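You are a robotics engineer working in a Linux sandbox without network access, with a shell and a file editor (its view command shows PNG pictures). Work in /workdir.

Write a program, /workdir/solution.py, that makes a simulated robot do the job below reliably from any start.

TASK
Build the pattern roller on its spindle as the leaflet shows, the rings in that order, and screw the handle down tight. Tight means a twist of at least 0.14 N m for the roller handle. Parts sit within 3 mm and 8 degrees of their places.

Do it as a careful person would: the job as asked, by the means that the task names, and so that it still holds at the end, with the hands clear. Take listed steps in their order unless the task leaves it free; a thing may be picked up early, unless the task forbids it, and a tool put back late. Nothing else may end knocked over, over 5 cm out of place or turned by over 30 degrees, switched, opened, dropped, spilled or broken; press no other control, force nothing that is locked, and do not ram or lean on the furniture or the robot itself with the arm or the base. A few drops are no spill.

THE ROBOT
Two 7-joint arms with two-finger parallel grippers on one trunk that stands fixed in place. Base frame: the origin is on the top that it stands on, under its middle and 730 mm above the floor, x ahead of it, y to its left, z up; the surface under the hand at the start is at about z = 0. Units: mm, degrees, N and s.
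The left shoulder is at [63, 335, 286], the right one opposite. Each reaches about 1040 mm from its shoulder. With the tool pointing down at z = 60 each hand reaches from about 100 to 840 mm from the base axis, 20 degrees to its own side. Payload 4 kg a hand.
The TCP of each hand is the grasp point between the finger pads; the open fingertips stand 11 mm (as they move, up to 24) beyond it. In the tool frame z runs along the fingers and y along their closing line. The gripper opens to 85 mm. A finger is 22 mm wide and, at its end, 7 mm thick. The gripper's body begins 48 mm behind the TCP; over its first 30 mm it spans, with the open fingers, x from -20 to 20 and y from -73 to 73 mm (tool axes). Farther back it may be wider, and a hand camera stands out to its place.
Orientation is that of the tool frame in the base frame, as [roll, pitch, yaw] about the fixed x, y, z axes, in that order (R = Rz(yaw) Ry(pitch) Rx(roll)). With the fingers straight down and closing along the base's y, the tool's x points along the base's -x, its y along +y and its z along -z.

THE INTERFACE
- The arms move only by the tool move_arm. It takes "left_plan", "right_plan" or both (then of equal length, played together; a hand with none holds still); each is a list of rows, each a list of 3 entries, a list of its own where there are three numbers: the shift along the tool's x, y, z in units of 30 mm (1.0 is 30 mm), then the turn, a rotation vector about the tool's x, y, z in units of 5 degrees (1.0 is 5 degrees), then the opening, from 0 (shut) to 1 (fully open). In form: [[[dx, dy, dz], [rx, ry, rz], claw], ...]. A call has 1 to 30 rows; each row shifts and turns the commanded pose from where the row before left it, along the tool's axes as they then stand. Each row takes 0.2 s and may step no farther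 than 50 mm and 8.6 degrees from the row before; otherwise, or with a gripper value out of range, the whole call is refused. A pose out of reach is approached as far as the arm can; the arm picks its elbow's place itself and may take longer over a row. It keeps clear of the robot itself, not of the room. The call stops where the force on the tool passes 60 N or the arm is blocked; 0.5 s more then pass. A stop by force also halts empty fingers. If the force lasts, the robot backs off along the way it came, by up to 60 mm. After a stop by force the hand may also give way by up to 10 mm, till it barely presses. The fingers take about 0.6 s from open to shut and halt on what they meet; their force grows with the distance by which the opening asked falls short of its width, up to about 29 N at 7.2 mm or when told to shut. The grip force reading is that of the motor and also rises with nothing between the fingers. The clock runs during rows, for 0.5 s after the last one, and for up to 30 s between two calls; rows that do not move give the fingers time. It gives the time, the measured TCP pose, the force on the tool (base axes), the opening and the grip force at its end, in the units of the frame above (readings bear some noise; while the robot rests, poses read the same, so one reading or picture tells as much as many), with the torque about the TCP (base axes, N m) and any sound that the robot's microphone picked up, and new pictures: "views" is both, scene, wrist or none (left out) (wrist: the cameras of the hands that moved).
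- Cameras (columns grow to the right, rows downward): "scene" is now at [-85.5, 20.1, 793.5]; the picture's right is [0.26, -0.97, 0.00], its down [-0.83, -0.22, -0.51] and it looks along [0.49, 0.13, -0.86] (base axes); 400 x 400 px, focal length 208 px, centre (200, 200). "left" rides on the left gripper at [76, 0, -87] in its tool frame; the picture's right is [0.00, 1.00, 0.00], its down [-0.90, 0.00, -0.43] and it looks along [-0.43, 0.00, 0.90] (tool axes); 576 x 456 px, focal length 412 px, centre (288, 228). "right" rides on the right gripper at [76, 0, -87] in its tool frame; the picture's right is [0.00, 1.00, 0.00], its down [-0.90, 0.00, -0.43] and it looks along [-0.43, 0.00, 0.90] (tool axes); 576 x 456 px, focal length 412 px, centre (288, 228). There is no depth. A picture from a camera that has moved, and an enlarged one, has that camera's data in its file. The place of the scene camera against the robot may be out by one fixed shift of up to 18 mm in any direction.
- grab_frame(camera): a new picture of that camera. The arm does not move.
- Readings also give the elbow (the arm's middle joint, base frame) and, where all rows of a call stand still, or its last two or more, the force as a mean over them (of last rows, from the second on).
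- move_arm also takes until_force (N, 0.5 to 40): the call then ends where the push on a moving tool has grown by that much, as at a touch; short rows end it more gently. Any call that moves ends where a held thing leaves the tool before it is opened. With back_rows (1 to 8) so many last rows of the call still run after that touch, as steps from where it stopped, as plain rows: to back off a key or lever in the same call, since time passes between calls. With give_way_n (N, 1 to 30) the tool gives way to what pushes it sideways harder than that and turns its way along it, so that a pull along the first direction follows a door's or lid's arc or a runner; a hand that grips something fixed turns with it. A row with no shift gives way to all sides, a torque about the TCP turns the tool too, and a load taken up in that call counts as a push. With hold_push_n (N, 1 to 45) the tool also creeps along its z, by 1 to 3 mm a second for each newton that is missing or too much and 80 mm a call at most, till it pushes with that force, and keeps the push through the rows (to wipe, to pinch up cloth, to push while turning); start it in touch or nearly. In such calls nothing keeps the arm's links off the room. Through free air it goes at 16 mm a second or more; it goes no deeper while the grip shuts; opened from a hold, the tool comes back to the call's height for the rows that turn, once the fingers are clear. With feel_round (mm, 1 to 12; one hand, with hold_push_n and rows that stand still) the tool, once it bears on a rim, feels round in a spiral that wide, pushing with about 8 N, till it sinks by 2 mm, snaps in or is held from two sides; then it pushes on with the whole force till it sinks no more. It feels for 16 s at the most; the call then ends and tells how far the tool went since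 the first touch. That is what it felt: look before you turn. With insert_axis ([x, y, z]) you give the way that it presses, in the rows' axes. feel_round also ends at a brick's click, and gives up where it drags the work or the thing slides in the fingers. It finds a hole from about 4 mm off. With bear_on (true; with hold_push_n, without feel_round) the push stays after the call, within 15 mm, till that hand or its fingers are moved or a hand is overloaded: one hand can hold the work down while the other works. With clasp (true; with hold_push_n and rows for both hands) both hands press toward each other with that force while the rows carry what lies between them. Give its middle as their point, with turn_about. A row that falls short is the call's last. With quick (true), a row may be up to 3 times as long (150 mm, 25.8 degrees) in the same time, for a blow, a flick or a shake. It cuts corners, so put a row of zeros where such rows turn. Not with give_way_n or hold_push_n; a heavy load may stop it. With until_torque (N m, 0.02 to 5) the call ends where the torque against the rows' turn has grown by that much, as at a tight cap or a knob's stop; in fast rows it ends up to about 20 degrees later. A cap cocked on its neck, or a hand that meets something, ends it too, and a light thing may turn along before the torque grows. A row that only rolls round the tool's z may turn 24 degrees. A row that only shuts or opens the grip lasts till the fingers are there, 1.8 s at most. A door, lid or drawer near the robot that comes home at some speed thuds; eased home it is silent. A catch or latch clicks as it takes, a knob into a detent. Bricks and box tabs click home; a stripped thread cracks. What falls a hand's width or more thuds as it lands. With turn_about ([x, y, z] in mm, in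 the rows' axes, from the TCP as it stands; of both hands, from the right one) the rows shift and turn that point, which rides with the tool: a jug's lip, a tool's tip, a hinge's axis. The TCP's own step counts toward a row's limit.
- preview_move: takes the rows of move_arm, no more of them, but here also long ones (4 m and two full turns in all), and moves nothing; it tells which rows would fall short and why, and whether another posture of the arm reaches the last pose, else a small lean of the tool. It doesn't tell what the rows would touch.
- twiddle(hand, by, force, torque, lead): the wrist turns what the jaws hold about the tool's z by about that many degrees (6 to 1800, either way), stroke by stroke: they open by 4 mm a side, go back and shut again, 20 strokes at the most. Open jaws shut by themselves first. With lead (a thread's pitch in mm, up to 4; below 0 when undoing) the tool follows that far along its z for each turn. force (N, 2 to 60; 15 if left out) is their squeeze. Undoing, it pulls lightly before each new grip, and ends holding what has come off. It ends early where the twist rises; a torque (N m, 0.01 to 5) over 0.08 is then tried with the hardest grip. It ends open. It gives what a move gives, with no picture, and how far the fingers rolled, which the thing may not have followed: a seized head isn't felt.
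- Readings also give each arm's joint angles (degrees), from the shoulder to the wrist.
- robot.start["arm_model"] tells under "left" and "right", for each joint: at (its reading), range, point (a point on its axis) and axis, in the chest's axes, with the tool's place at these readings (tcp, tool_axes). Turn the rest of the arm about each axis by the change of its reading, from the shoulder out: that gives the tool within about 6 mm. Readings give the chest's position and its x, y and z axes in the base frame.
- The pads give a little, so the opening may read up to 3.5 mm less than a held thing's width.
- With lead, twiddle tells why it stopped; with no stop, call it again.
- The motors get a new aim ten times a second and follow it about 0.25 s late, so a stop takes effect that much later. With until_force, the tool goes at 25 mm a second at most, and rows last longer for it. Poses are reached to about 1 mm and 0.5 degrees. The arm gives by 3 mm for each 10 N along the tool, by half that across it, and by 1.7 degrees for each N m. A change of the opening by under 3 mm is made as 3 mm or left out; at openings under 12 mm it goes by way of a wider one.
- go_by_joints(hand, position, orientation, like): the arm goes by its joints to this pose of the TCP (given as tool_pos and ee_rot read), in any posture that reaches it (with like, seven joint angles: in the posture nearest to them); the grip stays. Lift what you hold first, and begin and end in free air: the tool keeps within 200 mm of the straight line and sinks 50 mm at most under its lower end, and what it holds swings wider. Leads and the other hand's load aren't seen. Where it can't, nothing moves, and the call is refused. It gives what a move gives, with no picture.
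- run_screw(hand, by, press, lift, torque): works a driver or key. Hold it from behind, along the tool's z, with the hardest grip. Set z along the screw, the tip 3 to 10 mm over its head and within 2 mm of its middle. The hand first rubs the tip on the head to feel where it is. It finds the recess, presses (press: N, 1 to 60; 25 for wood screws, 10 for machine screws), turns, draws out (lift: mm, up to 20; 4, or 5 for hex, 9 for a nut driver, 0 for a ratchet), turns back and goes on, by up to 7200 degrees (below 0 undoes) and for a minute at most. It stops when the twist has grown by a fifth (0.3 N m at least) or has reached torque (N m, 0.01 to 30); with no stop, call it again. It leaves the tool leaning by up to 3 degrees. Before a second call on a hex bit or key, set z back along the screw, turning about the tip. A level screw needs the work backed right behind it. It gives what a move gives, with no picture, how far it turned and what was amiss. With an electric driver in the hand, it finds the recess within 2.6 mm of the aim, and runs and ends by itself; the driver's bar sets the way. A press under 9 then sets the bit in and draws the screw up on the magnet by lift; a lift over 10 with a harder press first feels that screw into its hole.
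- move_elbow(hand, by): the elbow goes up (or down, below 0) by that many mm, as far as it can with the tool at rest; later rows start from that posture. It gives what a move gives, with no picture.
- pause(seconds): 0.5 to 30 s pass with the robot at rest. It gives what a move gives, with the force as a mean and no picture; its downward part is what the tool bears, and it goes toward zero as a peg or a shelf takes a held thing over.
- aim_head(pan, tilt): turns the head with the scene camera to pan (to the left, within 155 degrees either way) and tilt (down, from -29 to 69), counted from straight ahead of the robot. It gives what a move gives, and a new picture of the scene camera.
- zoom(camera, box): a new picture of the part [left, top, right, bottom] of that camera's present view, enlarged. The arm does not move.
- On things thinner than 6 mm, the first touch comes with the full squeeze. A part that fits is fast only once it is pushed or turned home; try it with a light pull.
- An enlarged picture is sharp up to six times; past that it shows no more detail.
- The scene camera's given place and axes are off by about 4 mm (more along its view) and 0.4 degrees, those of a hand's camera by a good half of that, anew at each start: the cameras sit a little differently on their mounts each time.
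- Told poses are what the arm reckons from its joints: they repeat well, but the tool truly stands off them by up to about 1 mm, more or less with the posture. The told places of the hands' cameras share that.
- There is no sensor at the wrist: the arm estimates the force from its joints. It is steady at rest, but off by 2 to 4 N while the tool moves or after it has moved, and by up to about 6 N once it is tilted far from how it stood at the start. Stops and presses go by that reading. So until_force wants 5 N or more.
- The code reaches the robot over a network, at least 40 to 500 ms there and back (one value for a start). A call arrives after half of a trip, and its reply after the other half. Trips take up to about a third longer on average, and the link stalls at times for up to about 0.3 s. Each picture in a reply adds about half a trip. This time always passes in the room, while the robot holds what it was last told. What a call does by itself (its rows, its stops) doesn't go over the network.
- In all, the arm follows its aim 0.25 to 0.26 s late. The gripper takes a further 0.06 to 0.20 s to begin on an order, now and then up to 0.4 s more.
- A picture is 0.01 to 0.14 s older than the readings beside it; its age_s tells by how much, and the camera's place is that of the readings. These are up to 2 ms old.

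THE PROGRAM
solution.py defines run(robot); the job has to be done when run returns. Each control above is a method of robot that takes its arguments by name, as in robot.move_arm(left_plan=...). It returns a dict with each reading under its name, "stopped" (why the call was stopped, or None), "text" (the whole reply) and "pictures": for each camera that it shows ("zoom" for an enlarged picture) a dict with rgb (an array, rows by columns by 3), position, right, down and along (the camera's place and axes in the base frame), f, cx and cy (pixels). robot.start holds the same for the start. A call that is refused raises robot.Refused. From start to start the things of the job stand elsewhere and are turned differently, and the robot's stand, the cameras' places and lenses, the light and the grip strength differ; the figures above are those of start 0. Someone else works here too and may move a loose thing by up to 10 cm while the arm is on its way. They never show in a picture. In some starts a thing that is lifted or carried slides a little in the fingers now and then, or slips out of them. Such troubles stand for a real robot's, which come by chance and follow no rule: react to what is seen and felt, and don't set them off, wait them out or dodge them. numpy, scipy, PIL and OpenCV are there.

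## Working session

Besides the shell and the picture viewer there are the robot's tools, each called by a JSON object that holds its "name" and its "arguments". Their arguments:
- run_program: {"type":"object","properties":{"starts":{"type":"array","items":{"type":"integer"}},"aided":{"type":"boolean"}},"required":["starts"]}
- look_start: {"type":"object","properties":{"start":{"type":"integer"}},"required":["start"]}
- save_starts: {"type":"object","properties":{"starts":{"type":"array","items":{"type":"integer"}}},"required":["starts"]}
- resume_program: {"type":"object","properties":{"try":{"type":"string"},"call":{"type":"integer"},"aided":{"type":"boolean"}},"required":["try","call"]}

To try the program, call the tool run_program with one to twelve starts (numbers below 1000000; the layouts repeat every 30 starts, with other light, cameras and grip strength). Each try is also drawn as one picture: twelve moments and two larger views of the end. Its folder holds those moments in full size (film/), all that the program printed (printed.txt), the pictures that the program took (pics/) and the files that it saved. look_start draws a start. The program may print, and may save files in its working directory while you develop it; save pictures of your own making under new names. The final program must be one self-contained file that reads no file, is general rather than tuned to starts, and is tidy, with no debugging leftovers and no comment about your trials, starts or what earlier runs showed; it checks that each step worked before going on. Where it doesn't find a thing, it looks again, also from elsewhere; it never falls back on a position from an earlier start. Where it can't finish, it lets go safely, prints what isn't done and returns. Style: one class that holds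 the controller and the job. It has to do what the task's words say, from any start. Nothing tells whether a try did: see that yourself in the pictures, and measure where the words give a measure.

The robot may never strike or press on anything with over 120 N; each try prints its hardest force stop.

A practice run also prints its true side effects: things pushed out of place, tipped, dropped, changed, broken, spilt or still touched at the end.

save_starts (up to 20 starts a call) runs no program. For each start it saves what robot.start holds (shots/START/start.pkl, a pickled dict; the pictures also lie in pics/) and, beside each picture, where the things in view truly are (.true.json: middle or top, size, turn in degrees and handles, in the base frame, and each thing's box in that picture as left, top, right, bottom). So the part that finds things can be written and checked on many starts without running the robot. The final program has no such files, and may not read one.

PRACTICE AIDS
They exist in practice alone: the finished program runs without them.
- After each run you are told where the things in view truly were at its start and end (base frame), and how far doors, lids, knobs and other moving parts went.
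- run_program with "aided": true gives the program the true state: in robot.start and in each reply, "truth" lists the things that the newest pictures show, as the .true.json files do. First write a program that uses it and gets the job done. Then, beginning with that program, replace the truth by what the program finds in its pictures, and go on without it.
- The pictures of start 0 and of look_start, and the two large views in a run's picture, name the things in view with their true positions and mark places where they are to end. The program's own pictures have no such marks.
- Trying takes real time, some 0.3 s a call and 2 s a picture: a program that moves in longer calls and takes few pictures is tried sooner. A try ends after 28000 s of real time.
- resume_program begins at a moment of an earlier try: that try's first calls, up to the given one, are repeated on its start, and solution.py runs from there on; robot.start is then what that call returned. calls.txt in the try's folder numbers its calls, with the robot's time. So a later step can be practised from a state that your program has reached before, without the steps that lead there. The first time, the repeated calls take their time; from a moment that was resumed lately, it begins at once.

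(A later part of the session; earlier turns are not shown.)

```bash
cd /workdir && sed -n 830,1230p solution.py
```

```text
        self.draw(self.look(hand))
        near = [blob.spot for blob in find_blobs(self.plans[kind], kind) if np.linalg.norm(blob.spot - spot) < 40]
        spot = near[0] if near else spot
        self.forget(kind, spot)
        region = np.vstack([circle(max(kind.width, kind.height) / 2 + 18, z, 8)[0] for z in (0, 45)]) + (*spot, 0)
        views = [self.look(hand, region)]
        self.roll(hand, 2 * swing, hold=1)
        views.append(self.look(hand, region))
        return locate(views, kind, spot, self.board)

    def in_hand(self, hand):
        """Measure how the part sits between the fingers, and keep that."""
        held = self.holding(hand)
        view = self.look_at(hand, held.kind, self.tool(hand) @ held.pose, 9)
        tool = self.tool(hand)
        for slides, tilts in (((-3, 0, 3), (-6, 0, 6)), ((-12, -6, 0, 6, 12), (-30, -15, 0, 15, 30))):
            guesses = [tool @ pose(held.pose[:3, 3] + (x, 0, z), turn(Y, tilt) @ held.pose[:3, :3])
                       for x, z, tilt in product(slides, slides, tilts)]
            T, score = best_fit([view], part_edges(held.kind), guesses, (5, 1, 5, 0.5, 10, 0.5), axes=tool[:3, :3])
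            if score > 0.44:
                if held.kind in RINGS:
                    T = square_up(view, held.kind, T)
                held.pose = np.linalg.inv(tool) @ T
                return held.pose
        raise RuntimeError("it cannot be made out between the fingers")

    def on_spindle(self, hand, kind):
        """Pose of the part in turn if it is on the spindle, else None."""
        over = upright(hand, carry(self.spindle[hand], (CRUISE + 40 * (kind is HANDLE)) * Z), 0)
        self.travel(hand, with_wrist(hand, over, np.clip(self.wrist(hand), -150, 150)) @ pose((70, 0, 0)))
        if kind is HANDLE:
            self.track_spindle(hand, HANDLE)
        spindle, heights = self.spindle[hand], np.arange(self.level, TIP, 6) + kind.height / 2
        view = self.look(hand, np.vstack([carry(spindle, 1.25 * part_hull(kind) + z * Z) for z in heights[[0, -1]]]))
        turns = [turn(Z, swing) for swing in range(0, 90, 10)] if kind is HANDLE else [np.eye(3)]
        guesses = [spindle @ pose(z * Z, R) for z in heights for R in turns]
        T, score = best_fit([view], part_edges(kind), guesses, (0.3, 0.3, 3, 3, 3, 6))
        above = T[2, 3] - kind.height / 2 > self.level - 5
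        return T if above and score + 0.2 * colour_match(view, kind, T) > 0.53 else None

    def seated(self, kind, T):
        return T is not None and abs(T[2, 3] - kind.height / 2 - self.level) < 3.5 and lean(T[:3, 2]) < 6

    # ------------------------------------------------------------ room for the hand

    def can_reach(self, hand, T):
        return reachable(hand, T) and all(np.linalg.norm(T[:3, 3] - place) > 20 for place in self.refused[hand])

    def clutter(self):
        """The loose parts of the floor plans as upright cylinders."""
        posts = []
        for kind in KINDS:
            for blob in find_blobs(self.plans[kind], kind):
                along = turn(Z, blob.heading)[:2, 0]
                posts += ([(*(blob.spot + reach * along), 15, 38) for reach in (-22, 0, 22)] if kind is HANDLE
                          else [(*blob.spot, kind.width / 2 + 1, 32)])
        return posts

    def room(self, hand, T, gap, clutter=()):
        """How far the hand at T is from the surface under it, and from everything else."""
        points = carry(T, hand_surface(gap))
        local = carry(np.linalg.inv(self.board), points)
        x, y = carry(self.spindle[hand], TIP * Z)[:2]
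        tops = FLANGE_TOP + np.cumsum([kind.height for kind in self.stack])
        posts = [(x, y, 4, TIP), (x, y, 10, BAR_TOP), (x, y, 17, FLANGE_TOP), *TRUNK, *clutter]
        distances = [box_distance(local, BLOCK), post_distance(points, posts)]
        for kind, top in zip(self.stack, tops):
            aside = np.hypot(points[:, 0] - x, points[:, 1] - y) - kind.width / 2
            distances.append(np.maximum(aside, abs(points[:, 2] - top + kind.height / 2) - kind.height / 2))
        if self.leaflet is not None:
            sheet = self.leaflet @ pose(R=turn(Y, np.degrees(np.arctan2(LEAFLET[0], LEAFLET[2])))) @ pose(100 * X)
            distances.append(box_distance(carry(np.linalg.inv(sheet), points), (204, LEAFLET[1] + 20, 300)))
        return min(points[:, 2].min(), box_distance(local, BOARD).min()), np.min(distances)

    def plan_grasp(self, kind, T):
        """The best grip on a part. Where none has room, the fingers may come closer to other loose parts."""
        for closer in (0, 4, 10):
            plan = self.best_grip(kind, T, [(x, y, radius - closer, top) for x, y, radius, top in self.clutter()])
            if plan is not None:
                return plan
        raise RuntimeError("there is no room to grip it")

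    def best_grip(self, kind, T, clutter):
        """The hand, tool pose, part width and opening of the plainest grip that has room, or None."""
        best = np.inf, None
        for cost, goal, width, gap in grasp_options(kind, T):
            if cost >= best[0]:
                break
            floor, room = self.room(self.active, goal, width, clutter)
            if floor < 1.2 or room < 1:
                continue
            way = [goal, goal @ pose(-35 * Z), goal @ pose(-70 * Z)]
            way += [pose(rise * Z) @ way[-1] for rise in (60, 120, CRUISE - way[-1][2, 3])]
            hands = [hand for hand in SIDE if all(self.can_reach(hand, way[i]) for i in (0, 2, -1))]
            room = min(self.room(self.active, step, gap, clutter)[1] for step in way) if hands else 0
            for hand in hands if room > 1.5 else ():
                total = (cost + max(0, 7 - room) ** 2 / 4 + 2 * (hand not in self.out)
                         + abs(posture(hand, goal)[6] - self.wrist(hand)) / 300)
                best = min(best, (total, (hand, goal, width, gap)), key=lambda entry: entry[0])
        return best[1]

    def plan_threading(self, hand):
        """The tool pose that holds the part on the spindle's axis, as low as the hand can take it."""
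        held = self.held[hand]
        kind, back = held.kind, np.linalg.inv(held.pose)
        part = self.spindle[hand] @ pose(R=DOWN if held.pose[2, 2] > 0 else np.eye(3))
        seat = THREAD_START - 3 if kind is HANDLE else self.level + 0.5
        options = []
        for swing in range(0, 360, 90 if kind in RINGS else 10):
            def tool(foot):
                return pose((foot + kind.height / 2) * Z) @ part @ pose(R=turn(Z, swing)) @ back

            wrist = posture(hand, tool(seat))[6]
            if all(reachable(hand, tool(foot)) for foot in (max(seat, 160), TIP + 60)):
                wanted = (-100 * SIDE[hand],) if kind is HANDLE else (0, self.wrist(hand))
                options.append((sum(abs(wrist - angle) for angle in wanted), tool(0)))
        if not options:
            raise RuntimeError("the arm cannot hold it over the spindle")
        goal, foot = min(options, key=lambda option: option[0])[1], TIP
        while foot > seat:
            if self.room(hand, pose((foot - 1) * Z) @ goal, held.width)[1] <= (1 if foot < seat + 9 else 3):
                break
            foot = max(foot - 1, seat)
        if foot > max(seat + 8, BAR_TOP - 8):
            raise RuntimeError("the hand has no room at the spindle")
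        return goal, foot

    # ------------------------------------------------------------ handling

    def pick(self, kind):
        """Find a loose part of this kind and take it; gives the hand that holds it."""
        for lookout in (None, *LOOKOUTS):
            for view in self.overview(lookout).values() if lookout else ():
                self.draw(view)
            for _ in range(4):
                blobs = find_blobs(self.plans[kind], kind)
                if not blobs:
                    break
                costs = [np.linalg.norm(b.spot - self.board[:2, 3]) + 500 * max(0.7 - b.fill, 0) for b in blobs]
                T = self.inspect(kind, blobs[np.argmin(costs)].spot)
                if T is not None:
                    return self.grasp(kind, T)
        raise RuntimeError("it is nowhere in sight")

    def grasp(self, kind, T):
        """Grip the part at T and lift it; gives the hand that holds it."""
        hand, goal, width, gap = self.plan_grasp(kind, T)
        ready = goal @ pose(-70 * Z)
        self.opening[hand] = gap / 85
        self.travel(hand, at_height(ready, max(CRUISE, ready[2, 3])))
        self.move(hand, ready, hold=1)
        view = self.look_at(hand, kind, T, 10)
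        found, score, _ = fit([view], part_edges(kind), T, (3, 3, 0.3, 1, 1, 1), axes=np.eye(3))
        if score < 0.4 or np.linalg.norm(found[:3, 3] - T[:3, 3]) > 4:
            raise RuntimeError("it has been moved")
        goal = pose(found[:3, 3] - T[:3, 3]) @ goal
        self.move(hand, goal @ pose(-32 * Z))
        self.guarded(hand, goal)
        self.begun = True
        self.take(hand, kind, width, found)
        if np.linalg.norm(T[:2, 3] - self.spindle[hand][:2, 3]) > 15:
            lifted = pose(14 * Z) @ goal
            if self.room(hand, lifted, width)[1] > 2:
                self.move(hand, lifted)
            self.move(hand, ready)
        self.rise(hand)
        self.holding(hand)
        return hand

    def take(self, hand, kind, width, T):
        """Close the hand on the part at T."""
        self.grip(hand, width - SQUEEZE)
        part = np.linalg.inv(self.tool(hand)) @ T
        part[1, 3] = 0
        tilt = np.degrees(np.arccos(min(1, abs(part[2, 2]) if kind is not HANDLE else abs(part[2, :2]).max())))
        self.held[hand] = SimpleNamespace(kind=kind, width=width, pose=part, tilt=tilt)
        self.holding(hand)

    def holding(self, hand):
        """What the hand holds; it is trouble if the jaws say otherwise."""
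        held, gap = self.held[hand], self.gap(hand)
        if gap < held.width - SQUEEZE + 2.5:
            del self.held[hand]
            raise RuntimeError("it is not in the fingers")
        if not -4.5 < gap - held.width < 2:
            raise RuntimeError("it sits askew in the fingers")
        return held

    def release(self, hand, gap):
        self.grip(hand, min(gap, 85))
        self.held.pop(hand, None)

    def set_down(self, hand):
        """Lay the held part flat on a free spot of the board."""
        held = self.held[hand]
        spots = carry(self.board, list(product(range(-100, 101, 10), range(-180, 181, 10), [BOARD[2]])))
        clutter = self.clutter()
        room = np.minimum(post_distance(spots, [(*self.board[:2, 3], 70, TIP), *clutter]), 70)
        part = held.pose[:3, :3]
        flat = part[:, 2] if held.kind is not HANDLE else part[:, np.argmax(abs(part[2, :2]))]
        tilt = np.clip(np.degrees(np.arctan2(flat[0] * np.sign(flat[2]), abs(flat[2]))), -35, 35)
        for spot, yaw in product(spots[np.argsort(-room)[:150]], range(0, 360, 45)):
            goal = pose(spot, turn(Z, yaw) @ DOWN @ turn(Y, -tilt))
            low = np.vstack([carry(goal @ held.pose, part_hull(held.kind)), carry(goal, hand_surface(held.width))])
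            goal = pose((BOARD[2] + 0.5 - low[:, 2].min()) * Z) @ goal
            if (reachable(hand, goal) and self.can_reach(hand, at_height(goal, CRUISE))
                    and self.room(hand, goal, min(held.width + 14, 85), clutter)[1] > 12):
                break
        else:
            raise RuntimeError("there is no free spot to lay it on")
        self.travel(hand, at_height(goal, CRUISE + 15))
        self.move(hand, pose(25 * Z) @ goal)
        self.move(hand, goal, step=5, until_force=7)
        self.release(hand, held.width + 14)
        self.rise(hand)
        self.draw(self.look(hand))

    def free(self, hand):
        """Get a hand empty and up after a failed step, and see what lies under it."""
        self.follow(hand, [self.aim[hand]] * 3)
        if list(self.held) == [hand] and self.gap(hand) > 85 * self.opening[hand] + 2.5:
            self.rise(hand)
            self.set_down(hand)
            return
        self.release(hand, self.gap(hand) + SQUEEZE + 8)
        if self.aim[hand][2, 3] < HANDOVER[2] + 40:
            self.move(hand, self.aim[hand] @ pose(-70 * Z))
        self.rise(hand)
        if self.spindle:
            self.draw(self.look(hand))

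    def thread(self, hand):
        """Bring the held part over the spindle and down onto it. Rings are let go; the handle is kept."""
        held = self.held[hand]
        shoulder = BAR_TOP if held.kind in RINGS else TIP
        for attempt in range(4):
            goal, _ = self.plan_threading(hand)
            beyond = carry(held.pose, part_hull(held.kind))[:, 2].max()
            self.travel(hand, pose(carry(self.spindle[hand], TIP * Z), goal[:3, :3]) @ pose((-34, 0, -beyond - 55)))
            self.in_hand(hand)
            self.track_spindle(hand)
            goal, foot = self.plan_threading(hand)
            self.travel(hand, pose((TIP + 30) * Z) @ goal)
            self.holding(hand)
            self.align(hand, pose((TIP + 4) * Z) @ goal)
            if shoulder == BAR_TOP and not self.lower(hand, TIP - BAR_TOP + 1):
                self.align(hand, pose((BAR_TOP + 3) * Z) @ goal)
            self.lower(hand, self.tool(hand)[2, 3] - goal[2, 3] - foot)
            if attempt >= 2 and self.tool(hand)[2, 3] - goal[2, 3] > shoulder - 3:
                self.follow(hand, [self.aim[hand]] * 3, hold_push_n=6, feel_round=4,
                            insert_axis=(-self.aim[hand][2, :3]).tolist())
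            self.holding(hand)
            if self.tool(hand)[2, 3] - goal[2, 3] < shoulder - 5:
                if held.kind is not HANDLE:
                    self.release(hand, held.width + 10)
                return
            self.move(hand, pose((TIP + 35) * Z) @ goal)
        raise RuntimeError("it does not go onto the spindle")

    def hand_over(self, giver):
        """Pass the handle to the other hand, which takes it lengthwise by its blind end."""
        taker = OTHER[giver]
        grip = pose(HANDOVER, turn(X, -45 * SIDE[taker]) @ turn(Z, -90 * SIDE[taker]) @ DOWN)
        for flip in (0, 180):
            part = self.held[giver].pose
            shown = pose(HANDOVER, turn(X, -45 * SIDE[giver]) @ turn(Z, 90 * SIDE[giver]) @ DOWN
                         @ turn(Z, flip) @ part[:3, :3].round())
            self.travel(giver, shown @ np.linalg.inv(part), alone=False)
            self.opening[taker] = 45 / 85
            self.travel(taker, grip @ pose(-140 * Z), alone=False)
            T = self.in_hand(giver)
            T = self.tool(giver) @ T
            if not shows_hole(self.look_at(taker, HANDLE, T, 6), T):
                break
        else:
            raise RuntimeError("its blind end cannot be told from the other")
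        along = T[:3, 2] * np.sign(T[:3, 2] @ grip[:3, 2])
        across = unit(np.cross(along, grip[:3, 0]))
        grip = pose(T[:3, 3], np.column_stack([np.cross(across, along), across, along]))
        jaws = (self.tool(giver)[:3, 3] - T[:3, 3]) @ along
        if HANDLE.height / 2 + jaws < 25:
            raise RuntimeError("too little of it stands out for the other hand")
        goal = grip @ pose((jaws - 14 - fingertip(HANDLE.width)) * Z)
        self.move(taker, goal @ pose(-30 * Z))
        self.guarded(taker, goal)
        self.take(taker, HANDLE, HANDLE.width, T)
        self.release(giver, 50)
        self.move(giver, self.aim[giver] @ pose(-90 * Z))
        self.park(giver)
        return taker

    def twist(self, hand, angle, **options):
        """Turn the tool clockwise about the spindle; gives the reason if it stopped short."""
        axis = pose(self.aim[hand][:3, 3] - self.tool(hand)[:3, 3]) @ self.spindle[hand]
        start = np.linalg.inv(axis) @ self.aim[hand]
        angles = np.linspace(0, angle, int(angle / 8.4) + 2)[1:]
        return self.follow(hand, [axis @ pose(R=turn(Z, -a)) @ start for a in angles], **options)

    def torque(self, hand):
        return self.readings[hand + "_wrist_torque"][2]

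    # ------------------------------------------------------------ moving

    def note(self, reply):
        self.readings.update(reply)
        return reply

    def tool(self, hand):
        turned = Rotation.from_euler("xyz", self.readings[hand + "_ee_rot"], degrees=True)
        return pose(self.readings[hand + "_tool_pos"], turned.as_matrix())

    def wrist(self, hand):
        return self.readings[hand + "_joint angles"][6]

    def gap(self, hand):
        return self.readings[hand + "_finger_gap"]

    def follow(self, hand, path, **options):
        """Lead the tool through these poses, one a row; gives the reason if it stopped short."""
        steps = [offset(a, b) for a, b in zip([self.aim[hand], *path], path)]
        rows = [[(step[:3] / 30).round(6).tolist(), (np.degrees(step[3:]) / 5).round(6).tolist(), self.opening[hand]]
                for step in steps]
        for first in range(0, len(rows), 30):
            reply = self.note(self.robot.move_arm(**{hand + "_plan": rows[first:first + 30]}, **options))
            stopped = reply["stopped"] or ("out of reach" in reply["text"] and "out of reach")
            self.aim[hand] = self.tool(hand) if stopped or "hold_push_n" in options else path[first:first + 30][-1]
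            if stopped:
                return stopped
        return None

    def move(self, hand, goal, step=40, hold=0, **options):
        """Move in a straight line. Only a guarded move may stop short without trouble."""
        start = self.aim[hand]
        change = offset(start, goal)
        count = int(max(np.linalg.norm(change[:3]) / step, np.degrees(np.linalg.norm(change[3:])) / 8)) + 1
        path = [nudge(start, change * i / count) for i in range(1, count + 1)]
        stopped = self.follow(hand, path + [goal] * hold, **options)
        if stopped and not options:
            raise RuntimeError(f"the {hand} arm stopped: {stopped}")
        return stopped

    def guarded(self, hand, goal):
        """Move slowly to a pose at which the hand should touch nothing."""
        if self.move(hand, goal, step=5, until_force=9) and np.linalg.norm(offset(self.tool(hand), goal)[:3]) > 3:
            raise RuntimeError("the fingers met something on the way")

    def lower(self, hand, by):
        return self.move(hand, pose(-by * Z) @ self.aim[hand], step=4, until_force=7)

    def align(self, hand, goal):
        """Move to a pose nearby, and trim till the arm's own reading agrees with it."""
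        self.move(hand, pose(goal[:3, 3] - self.tool(hand)[:3, 3]) @ pose(self.aim[hand][:3, 3], goal[:3, :3]), hold=1)
        for _ in range(4):
            miss = goal[:3, 3] - self.tool(hand)[:3, 3]
            if np.linalg.norm(miss[:2]) < 0.3:
                break
            self.move(hand, pose(0.8 * miss) @ self.aim[hand], hold=1)

    def roll(self, hand, degrees, hold=0):
        path = [self.aim[hand] @ pose(R=turn(Z, a)) for a in np.linspace(0, degrees, int(abs(degrees) / 23) + 2)[1:]]
        self.follow(hand, path + path[-1:] * hold)

    def grip(self, hand, gap):
        self.opening[hand] = gap / 85
        self.follow(hand, [self.aim[hand]] * 2)

    def rise(self, hand):
        """Go straight up till the hand and what it holds are clear of everything."""
        if self.aim[hand][2, 3] < CRUISE - 1:
            self.move(hand, at_height(self.aim[hand], CRUISE))

    def travel(self, hand, goal, alone=True):
        """Go through free air to a pose, elbow up; as a rule the other hand makes way first."""
        if alone and OTHER[hand] in self.out:
            self.park(OTHER[hand])
        self.out.add(hand)
        if np.linalg.norm(goal[:2, 3] - self.aim[hand][:2, 3]) > 75:
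            self.rise(hand)
        joints = posture(hand, goal)
        roll = np.clip(joints[6], -165, 165) - self.wrist(hand)
        if abs(roll) > 20 or abs(self.gap(hand) - 85 * self.opening[hand]) > 4 and hand not in self.held:
            self.roll(hand, SIDE[hand] * roll)
        angles = Rotation.from_matrix(goal[:3, :3]).as_euler("xyz", degrees=True)
        try:
            stopped = self.note(self.robot.go_by_joints(hand=hand, position=goal[:3, 3].tolist(),
                                                        orientation=angles.tolist(), like=joints.tolist()))["stopped"]
        except self.robot.Refused:
            self.refused[hand].append(goal[:3, 3])
            raise
        self.aim[hand] = self.tool(hand) if stopped else goal
        if stopped:
            raise RuntimeError(f"the {hand} arm stopped: {stopped}")

    def park(self, hand):
        aside = upright(hand, (200, 620 * SIDE[hand], 420), 0)
        self.travel(hand, with_wrist(hand, aside, np.clip(self.wrist(hand), -150, 150)), alone=False)
        self.out.discard(hand)


def run(robot):
    RollerJob(robot).build()
```

```bash
cd /workdir && cat dev/yw.py && cat src/hook.py && ls runs | tail -70
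```

```text
from rv import *
w=lambda a:(a+45)%90-45
for r in sorted(glob.glob('/workdir/runs/02[134]*')):
    t=open(r+'/log.txt').read()
    if 'pull_tight True' not in t: continue
    b=t.split('#### step 11')[1]; ns=[int(x) for x in re.findall(r'fit on_spindle \[(\d+)\]',b)]
    idle=float(re.findall(r'pull_tight True idle (\S+)',b)[0]); tq=float(re.findall(r'roll tq (\S+)',b)[-1])-idle
    out=[]
    for n in (ns[0],ns[-1]):
        tr=pickle.load(open(f'{r}/v{n:03d}.pkl','rb'))['truth']+pickle.load(open(f'{r}/v{n-1:03d}.pkl','rb'))['truth']
        rings={round(x['centre'][2]):w(x['yaw']) for x in tr if 'ring' in x['name'] and x['centre'][2]>90}
        g=lambda k:next((w(x['yaw']) for x in tr if k in x['name']),None)
        out.append('sp %s bd %s rings %s'%(g('spindle'),g('ware board'),[int(rings[k]) for k in sorted(rings)]))
    print(r.split('/')[-1],'%.2f'%tq,' | '.join(out))


# ---- dev hook
import pickle as _pk, time as _tm, warnings as _w; _w.simplefilter('ignore', UserWarning)
np.set_printoptions(precision=2, suppress=True, linewidth=220)
_log = open('log.txt', 'w'); _J = [None]; _N = [0]
def L(*a): print('%6.1f' % _J[0].readings['time_s'], *a, file=_log, flush=True)
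def D(T): return None if T is None else np.r_[T[:3, 3], Rotation.from_matrix(T[:3, :3]).as_euler('xyz', degrees=True)].round(2)
_mv = make_view
def make_view(p):
    v = _mv(p); _N[0] += 1; v.n = _N[0]; v.pic = p; return v
def _dump(tag, views, edges, T, **kw):
    for v in views:
        img = v.pic['rgb'][:, :, ::-1].copy()
        for u in project(v, carry(T, edges(carry(np.linalg.inv(T), v.cam[:3, 3]))[0])):
            cv2.circle(img, tuple(np.round(np.clip(u, -999, 999) * 16).astype(int)), 18, (255, 0, 255), -1, cv2.LINE_AA, 4)
        cv2.putText(img, '%d %s' % (v.n, tag), (5, 22), 0, .7, (0, 255, 255), 2)
        cv2.imwrite('v%03d.jpg' % v.n, img)
        _pk.dump(dict(pic={k: (cv2.imencode('.png', x)[1] if k == 'rgb' else x) for k, x in v.pic.items()}, cam=v.cam, wood=getattr(v, 'wood', None), T=T, tag=tag,
                      tool={h: _J[0].tool(h) for h in SIDE}, truth=_J[0].readings.get('truth'), **kw), open('v%03d.pkl' % v.n, 'wb'))
import sys as _sys
_bf, _fit = best_fit, fit
def _tru(T):
    tr = _J[0].readings.get('truth') or []
    if not tr: return ''
    t = min(tr, key=lambda t: np.linalg.norm(T[:3, 3] - t['centre']))
    return 'truth %s d=%s tilt %s yaw %s' % (t['name'][:6], T[:3, 3] - t['centre'], t['tilt'], t['yaw']) if np.linalg.norm(T[:3, 3] - t['centre']) < 20 else ''
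def best_fit(views, edges, guesses, spread, **o):
    T, s = _bf(views, edges, guesses, spread, **o); tag = _sys._getframe(1).f_code.co_name
    if tag == '<genexpr>': return T, s
    L('  fit', tag, [v.n for v in views], '%.2f' % s, D(T)[:3], 'lean %.1f' % lean(T[:3, 2]), _tru(T)); _dump(tag + ' %.2f' % s, views, edges, T); return T, s
def fit(views, edges, guess, spread, **o):
    r = _fit(views, edges, guess, spread, **o); tag = _sys._getframe(1).f_code.co_name
    if tag != '<genexpr>':
        L('  fit', tag, [v.n for v in views], '%.2f' % r[1], D(r[0]), 'shift', r[0][:3, 3] - guess[:3, 3], '' if r[2] is None else np.r_[r[2][:3], np.degrees(r[2][3:])]); _dump(tag + ' %.2f' % r[1], views, edges, r[0])
    return r
_cm = colour_match
def colour_match(v, k, T):
    r = _cm(v, k, T); L('  colour %.2f' % r); return r
def _wrap(name, show):
    f = getattr(RollerJob, name)
    def g(self, *a, **k):
        _J[0] = self
        try: r = f(self, *a, **k)
        except Exception as e:
            if not hasattr(e, 'logged'): e.logged = 1; L('!!', name, repr(e), *[D(x) if getattr(x, 'shape', 0) == (4, 4) else x if isinstance(x, str) else '' for x in a])
            raise
        s = show(self, r, *a, **k)
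        if s: L(name, *s)
        return r
    setattr(RollerJob, name, g)
def _st(s, h): return ['err', (s.tool(h)[:3, 3] - s.aim[h][:3, 3]), 'z %.1f' % s.tool(h)[2, 3], 'F', s.readings[h + '_force'], 'gap', s.readings[h + '_finger_gap']]
_wrap('build', lambda s, r: ['end'])
_wrap('survey', lambda s, r: [D(s.board), D(s.leaflet)])
_wrap('add_ring', lambda s, r, k: ['==== done', k.name])
_wrap('plan_grasp', lambda s, r, k, T: [k.name, r[0], D(r[1]), r[2], r[3], 'part in tool', D(np.linalg.inv(r[1]) @ T), 'room', np.array(s.room(r[0], r[1], r[3], s.clutter()))])
_wrap('in_hand', lambda s, r, h: [D(r)])
_wrap('plan_threading', lambda s, r, h: [D(r[0]), r[1]] if _sys._getframe(2).f_locals.get('beyond') else None)
_wrap('align', lambda s, r, h, g: ['miss', s.tool(h)[:3, 3] - g[:3, 3], np.degrees(offset(g, s.tool(h))[3:]), s.readings[h + '_force']])
_wrap('lower', lambda s, r, h, by: ['%.1f' % by, bool(r), D(s.tool(h))[:3], *_st(s, h)])
_wrap('guarded', lambda s, r, h, g: _st(s, h))
_wrap('twist', lambda s, r, h, e, **k: [s.wrist(h), 'tq', s.torque(h), bool(r), 'yaw %.1f' % heading(s.tool(h)), *_st(s, h)])
_wrap('grip', lambda s, r, h, g: [g, 'tq', s.torque(h), *_st(s, h)])
_wrap('roll', lambda s, r, h, d, hold=0: ['tq', s.torque(h), 'yaw %.1f' % heading(s.tool(h))] if hold == 2 else None)
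_wrap('set_down', lambda s, r, h: [D(s.tool(h))])
_wrap('travel', lambda s, r, h, g, **k: ['OFF', h, D(g), D(s.tool(h)), s.readings['stopped']] if np.linalg.norm(offset(g, s.tool(h)) * (1, 1, 1, 100, 100, 100)) > 3 else None)
_wrap('note', lambda s, r, rep: [{k: v[:90] for k, v in rep.items() if k in ('heard', 'stopped') and v}] if rep.get('heard') or rep.get('stopped') else None)
_wrap('inspect', lambda s, r, k, b: [s.active, k.name, b, None if r is None else (D(r), 'lean %.1f' % lean(r[:3, 2]), _tru(r))])
_wrap('draw', lambda s, r, v: _dump('draw', [v], lambda e: circle(1, 0, 3), s.board))
_wrap('free', lambda s, r, h: [h])
for _n in ('move', 'thread', 'grasp', 'pick', 'holding', 'tighten', 'hand_over', 'calibrate'): _wrap(_n, lambda *a, **k: None)
_wrap('pull_tight', lambda s, r, h, idle: [r, 'idle', idle])
_C = [0]; _A = [0]; _SKIP = [0]
_note = RollerJob.note
def _n2(self, r): _C[0] += 1; return _note(self, r)
RollerJob.note = _n2
_att = RollerJob.attempt
def _a2(self, name, step, *a, **k):
    _J[0] = self; _A[0] += 1
    if _A[0] <= _SKIP[0]: return True
    L('#### step', _A[0] - 1, name, 'call', _C[0])
    d = {k: v for k, v in self.__dict__.items() if k != 'robot'}
    d['readings'] = {k: v for k, v in d['readings'].items() if k != 'pictures'}
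    d['stack'] = [KINDS.index(k) for k in d['stack']]; d['plans'] = [np.packbits(d['plans'][k]) for k in KINDS]; d['held'] = {}
    d['lens'] = {h: SimpleNamespace(**{k: v for k, v in vars(l).items() if k not in ('tone', 'pic')}) for h, l in d['lens'].items()}
    _pk.dump((d, _C[0]), open('state%02d.pkl' % (_A[0] - 1), 'wb'))
    return _att(self, name, step, *a, **k)
RollerJob.attempt = _a2
def resume(robot, runname, step):
    d, _C[0] = _pk.load(open('/workdir/runs/%s/state%02d.pkl' % (runname, step), 'rb'))
    J = RollerJob.__new__(RollerJob); J.__dict__.update(d); J.robot = robot; _J[0] = J
    J.stack = [KINDS[i] for i in J.stack]; J.plans = {k: np.unpackbits(p)[:GRID[..., 0].size].reshape(GRID.shape[:2]) > 0 for k, p in zip(KINDS, J.plans)}
    _SKIP[0] = step; return J
010_start4
011_start4
012_start4
013_start4
014_start4
015_start30
015_start37
016_start30
017_start32
017_start37
017_start40
017_start41
017_start42
017_start44
017_start50
017_start51
017_start53
017_start54
018_start4
019_start4
020_start4
021_start62
021_start67
021_start70
021_start71
021_start72
021_start73
021_start74
021_start80
021_start81
021_start82
021_start83
021_start84
022_start4
023_start100
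023_start105
023_start106
023_start107
023_start90
023_start91
023_start92
023_start93
023_start95
023_start96
023_start98
023_start99
024_start102
024_start108
024_start109
024_start114
024_start115
024_start116
024_start117
024_start118
024_start119
024_start137
024_start94
024_start97
025_start1020
025_start1021
025_start1022
025_start1023
025_start1024
025_start1025
025_start1026
025_start1027
025_start1028
025_start1029
025_start1030
025_start1031
```

```bash
cd /workdir/dev && python3 yw.py; grep -A22 "twist.*True" ../runs/023_start91/log.txt | tail -40
```

```text
021_start67 0.41 sp 0.0 bd 0.0 rings [3, 1, 1, 1, 1, 1, 1, 0] | sp 0.0 bd 0.0 rings [1, -1, -1, 0, -1, -1, -1, -1, -1]
021_start71 0.43 sp 0.0 bd 0.0 rings [0, -2, 0, 1, 0, 0, 0, 1] | sp 0.0 bd 0.0 rings [-1, -2, 0, 0, -1, -1, 0, 0, -2]
021_start72 0.50 sp -2.0 bd 0.0 rings [0, 0, 1, 0, -1, 0, 0, -1] | sp 0.0 bd 0.0 rings [-2, -2, -1, -2, -3, -2, -2, -2, -2]
021_start73 0.49 sp -1.0 bd 0.0 rings [-1, -1, 0, 0, -1, -1, 0, 0] | sp 0.0 bd 0.0 rings [-3, -3, -1, -1, -2, -2, -1, -2, -3]
021_start74 0.51 sp -2.0 bd 0.0 rings [0, 0, -1, 0, 0, 0, 1, 0] | sp 0.0 bd 0.0 rings [-2, -2, -3, -2, -2, -2, -1, -2, -2]
021_start80 0.38 sp -2.0 bd 0.0 rings [0, 0, 0, 0, 2, 1, 0, 1] | sp -1.0 bd 0.0 rings [-2, -2, -2, -2, 0, -1, -2, -1, -5]
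021_start81 0.45 sp -2.0 bd 0.0 rings [0, 0, 0, 0, 0, 1, 0, 0] | sp 0.0 bd 0.0 rings [-2, -2, -2, -2, -2, -1, -2, -2, -1]
021_start82 0.39 sp -1.0 bd 0.0 rings [0, 0, 0, 0, 0, 0, 0, 0] | sp 0.0 bd 0.0 rings [0, -1, -1, -1, -1, -1, -1, -1, -2]
021_start83 0.42 sp -2.0 bd 0.0 rings [-2, 0, -1, -1, 0, 0, 0, 1] | sp -2.0 bd 0.0 rings [-4, -2, -3, -3, -2, -1, -2, 0, -5]
021_start84 0.67 sp -2.0 bd 0.0 rings [0, 1, -1, -1, -1, -1, -1, 0] | sp -3.0 bd 0.0 rings [-3, -2, -4, -5, -5, -6, -7, -8]
023_start100 0.47 sp -2.0 bd 0.0 rings [-2, -2, -2, -2, -2, -2, -1, -2] | sp -2.0 bd 0.0 rings [-2, -2, -2, -3, -3, -5, -5, -6]
023_start105 0.46 sp -2.0 bd 0.0 rings [-2, -2, -2, -1, -2, -3, -2, -3] | sp -2.0 bd 0.0 rings [-3, -3, -4, -3, -4, -6, -5, -6]
023_start106 0.40 sp 0.0 bd 0.0 rings [-1, 0, 0, 0, 0, 1, 1, -1] | sp 0.0 bd 0.0 rings [-1, 0, 0, 0, 0, 0, 0, -2]
023_start90 0.41 sp -1.0 bd 0.0 rings [-1, -2, -2, -2, -2, -1, -2, -1] | sp 0.0 bd 0.0 rings [0, -1, -1, -1, -1, 0, -1, -1]
023_start91 0.82 sp -1.0 bd 0.0 rings [0, -1, 0, 0, 0, -1, -2, -1] | sp -2.0 bd 0.0 rings [-1, -3, -2, -3, -3, -5, -6, -6]
023_start92 0.57 sp -1.0 bd 0.0 rings [1, -1, -1, -3, -2, -1, -1, -1] | sp -2.0 bd 0.0 rings [-1, -4, -4, -6, -6, -5, -6, -7]
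023_start93 0.47 sp -1.0 bd 0.0 rings [2, -1, -1, -1, -1, -1, 0, -1] | sp -2.0 bd 0.0 rings [-1, -4, -5, -5, -5, -5, -5, -6]
023_start95 0.47 sp -1.0 bd 0.0 rings [-2, -2, -3, -1, -1, -1, -1, -2] | sp -1.0 bd 0.0 rings [-1, -2, -3, -1, -2, -2, -2, -4]
023_start96 0.39 sp -1.0 bd 0.0 rings [-1, -1, -1, -1, -1, -1, -1, -1] | sp -2.0 bd 0.0 rings [-2, -2, -2, -2, -2, -3, -3, -4]
023_start98 0.46 sp -1.0 bd 0.0 rings [-2, 0, -1, -1, 0, -1, -1, 0] | sp -2.0 bd 0.0 rings [-3, -1, -3, -4, -2, -4, -4, -4]
023_start99 0.55 sp -1.0 bd 0.0 rings [-1, -1, -1, -1, -1, -1, -1, 0] | sp -2.0 bd 0.0 rings [-3, -3, -4, -4, -4, -4, -4, -4]
024_start108 0.46 sp -1.0 bd 0.0 rings [-1, -2, -2, -2, 0, -2, -2, -1] | sp 0.0 bd 0.0 rings [1, 0, 0, -1, 1, -1, -1, -1]
024_start109 0.58 sp 0.0 bd 0.0 rings [0, 0, 0, 1, 0, 0, -2, 1] | sp -2.0 bd 0.0 rings [-2, -2, -2, -1, -2, -3, -4, -2]
024_start114 0.51 sp -1.0 bd 0.0 rings [-2, -1, -1, -1, -1, -1, -1, -1] | sp 0.0 bd 0.0 rings [-1, 0, -1, -1, -1, -2, -3, -4]
024_start115 0.61 sp 0.0 bd 0.0 rings [1, 1, 1, 0, 0, 0, 0, 1] | sp 0.0 bd 0.0 rings [1, 1, 1, 0, -1, -1, -1, -1]
024_start117 0.46 sp -2.0 bd 0.0 rings [-2, -2, -1, -2, -2, -2, -2, -2] | sp -2.0 bd 0.0 rings [-3, -3, -2, -3, -2, -3, -4, -4]
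024_start118 0.48 sp -1.0 bd 0.0 rings [-1, -1, -1, -1, -1, -3, -2, -1] | sp -2.0 bd 0.0 rings [-2, -2, -2, -2, -2, -4, -4, -4]
024_start119 0.48 sp -1.0 bd 0.0 rings [-2, -1, -2, 0, -1, -1, -1, -2] | sp 0.0 bd 0.0 rings [0, 0, -1, 1, -1, -1, -1, -2]
024_start137 0.43 sp -1.0 bd 0.0 rings [-2, -1, -1, -1, -1, -1, -2, -1] | sp 0.0 bd 0.0 rings [-2, -1, -1, -2, -2, -3, -4, -4]
024_start97 0.50 sp 0.0 bd 0.0 rings [-1, -2, -2, -2, -1, -1, -1, -1] | sp 0.0 bd 0.0 rings [0, -1, -2, -2, -1, -1, -1, -2]
 695.2 align miss [-0.93  0.4  -0.02] [-0.   0.2  0.1] [-0.1, 0.1, 1.2]
 696.5 grip 12 tq 0.03 err [-0.29  0.01  0.2 ] z 279.1 F [0.1, 0.1, 1.6] gap 24.2
 703.1 twist -77.5 tq 0.07 False yaw -8.2 err [0.34 0.98 0.32] z 278.6 F [0.6, 0.2, 0.0] gap 24.2
 705.2 grip 46 tq 0.06 err [0.44 1.18 0.52] z 278.8 F [1.1, -0.1, -0.4] gap 45.6
 709.4 align miss [-0.03 -0.   -0.32] [ 0.  -0.1  0. ] [-0.1, -0.1, 0.2]
 710.8 grip 12 tq -0.05 err [0.61 0.68 0.4 ] z 278.8 F [0.2, 0.4, 0.4] gap 24.2
 717.8 twist -77.0 tq 0.01 False yaw -8.2 err [-0.27  0.32  0.73] z 278.5 F [-1.3, -1.8, 0.2] gap 24.2
 718.9 grip 46 tq 0.02 err [0.83 0.52 1.53] z 279.3 F [2.0, -1.7, -0.2] gap 45.6
 727.2 align miss [ 0.37 -0.5   0.18] [-0.2  0.  -0.1] [1.8, -0.3, 0.4]
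 728.5 grip 12 tq -0.08 err [1.26 0.51 1.61] z 279.2 F [1.8, -0.2, 0.7] gap 24.2
--
 747.7 twist -41.0 tq -0.09 True yaw 37.5 err [0. 0. 0.] z 278.1 F [1.5, -0.9, 1.2] gap 24.2
 748.9 roll tq -0.01 yaw 35.9
 750.1 roll tq 0.2 yaw 34.3
 751.2 roll tq 0.25 yaw 32.5
 752.4 roll tq 0.29 yaw 30.4
 753.6 roll tq 0.31 yaw 28.5
 754.7 roll tq 0.27 yaw 26.4
 755.9 roll tq 0.3 yaw 24.5
 757.1 roll tq 0.33 yaw 22.7
 758.2 roll tq 0.36 yaw 21.0
 759.4 roll tq 0.41 yaw 19.0
 759.4 pull_tight False idle 0.02
 761.2 grip 46 tq -0.1 err [-0.6 -0.8  0.2] z 278.3 F [1.8, -0.3, 2.3] gap 45.6
 769.3 align miss [-0.83 -0.    0.08] [-0.2  0.3 -0.4] [1.2, -0.5, 1.3]
 770.7 grip 12 tq 0.14 err [-0.19  0.23  0.22] z 279.1 F [1.3, 0.8, 1.8] gap 24.6
 771.6 note {'stopped': 'stopped in row 2 (right hand): the torque grew by the amount asked; the commanded pose is '}
 771.6 twist 96.3 tq -0.01 True yaw -163.5 err [0. 0. 0.] z 279.1 F [1.4, 0.5, 0.7] gap 24.2
 772.8 roll tq -0.02 yaw -165.4
 773.9 roll tq 0.36 yaw -166.8
 775.1 roll tq 0.7 yaw -168.2
 776.3 roll tq 0.8 yaw -170.0
 776.3 pull_tight True idle -0.015000000000000001
 777.6 grip 46 tq 0.14 err [-0.2  0.4  0. ] z 279.1 F [2.9, -0.5, 1.5] gap 45.6
 777.6 #### step 12 seeing the handle seated call 474
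 782.8   fit track_spindle [86] 0.67 [343.8  -24.59   0.  ] lean 0.1 
 782.8   fit on_spindle [87] 0.79 [343.4  -24.27 245.6 ] lean 0.8 truth roller d=[0.4  0.73 0.6 ] tilt 0 yaw -79.0
 782.8   colour 0.43
 782.8 #### step 13 clearing the hands call 477
 788.7 build end
```

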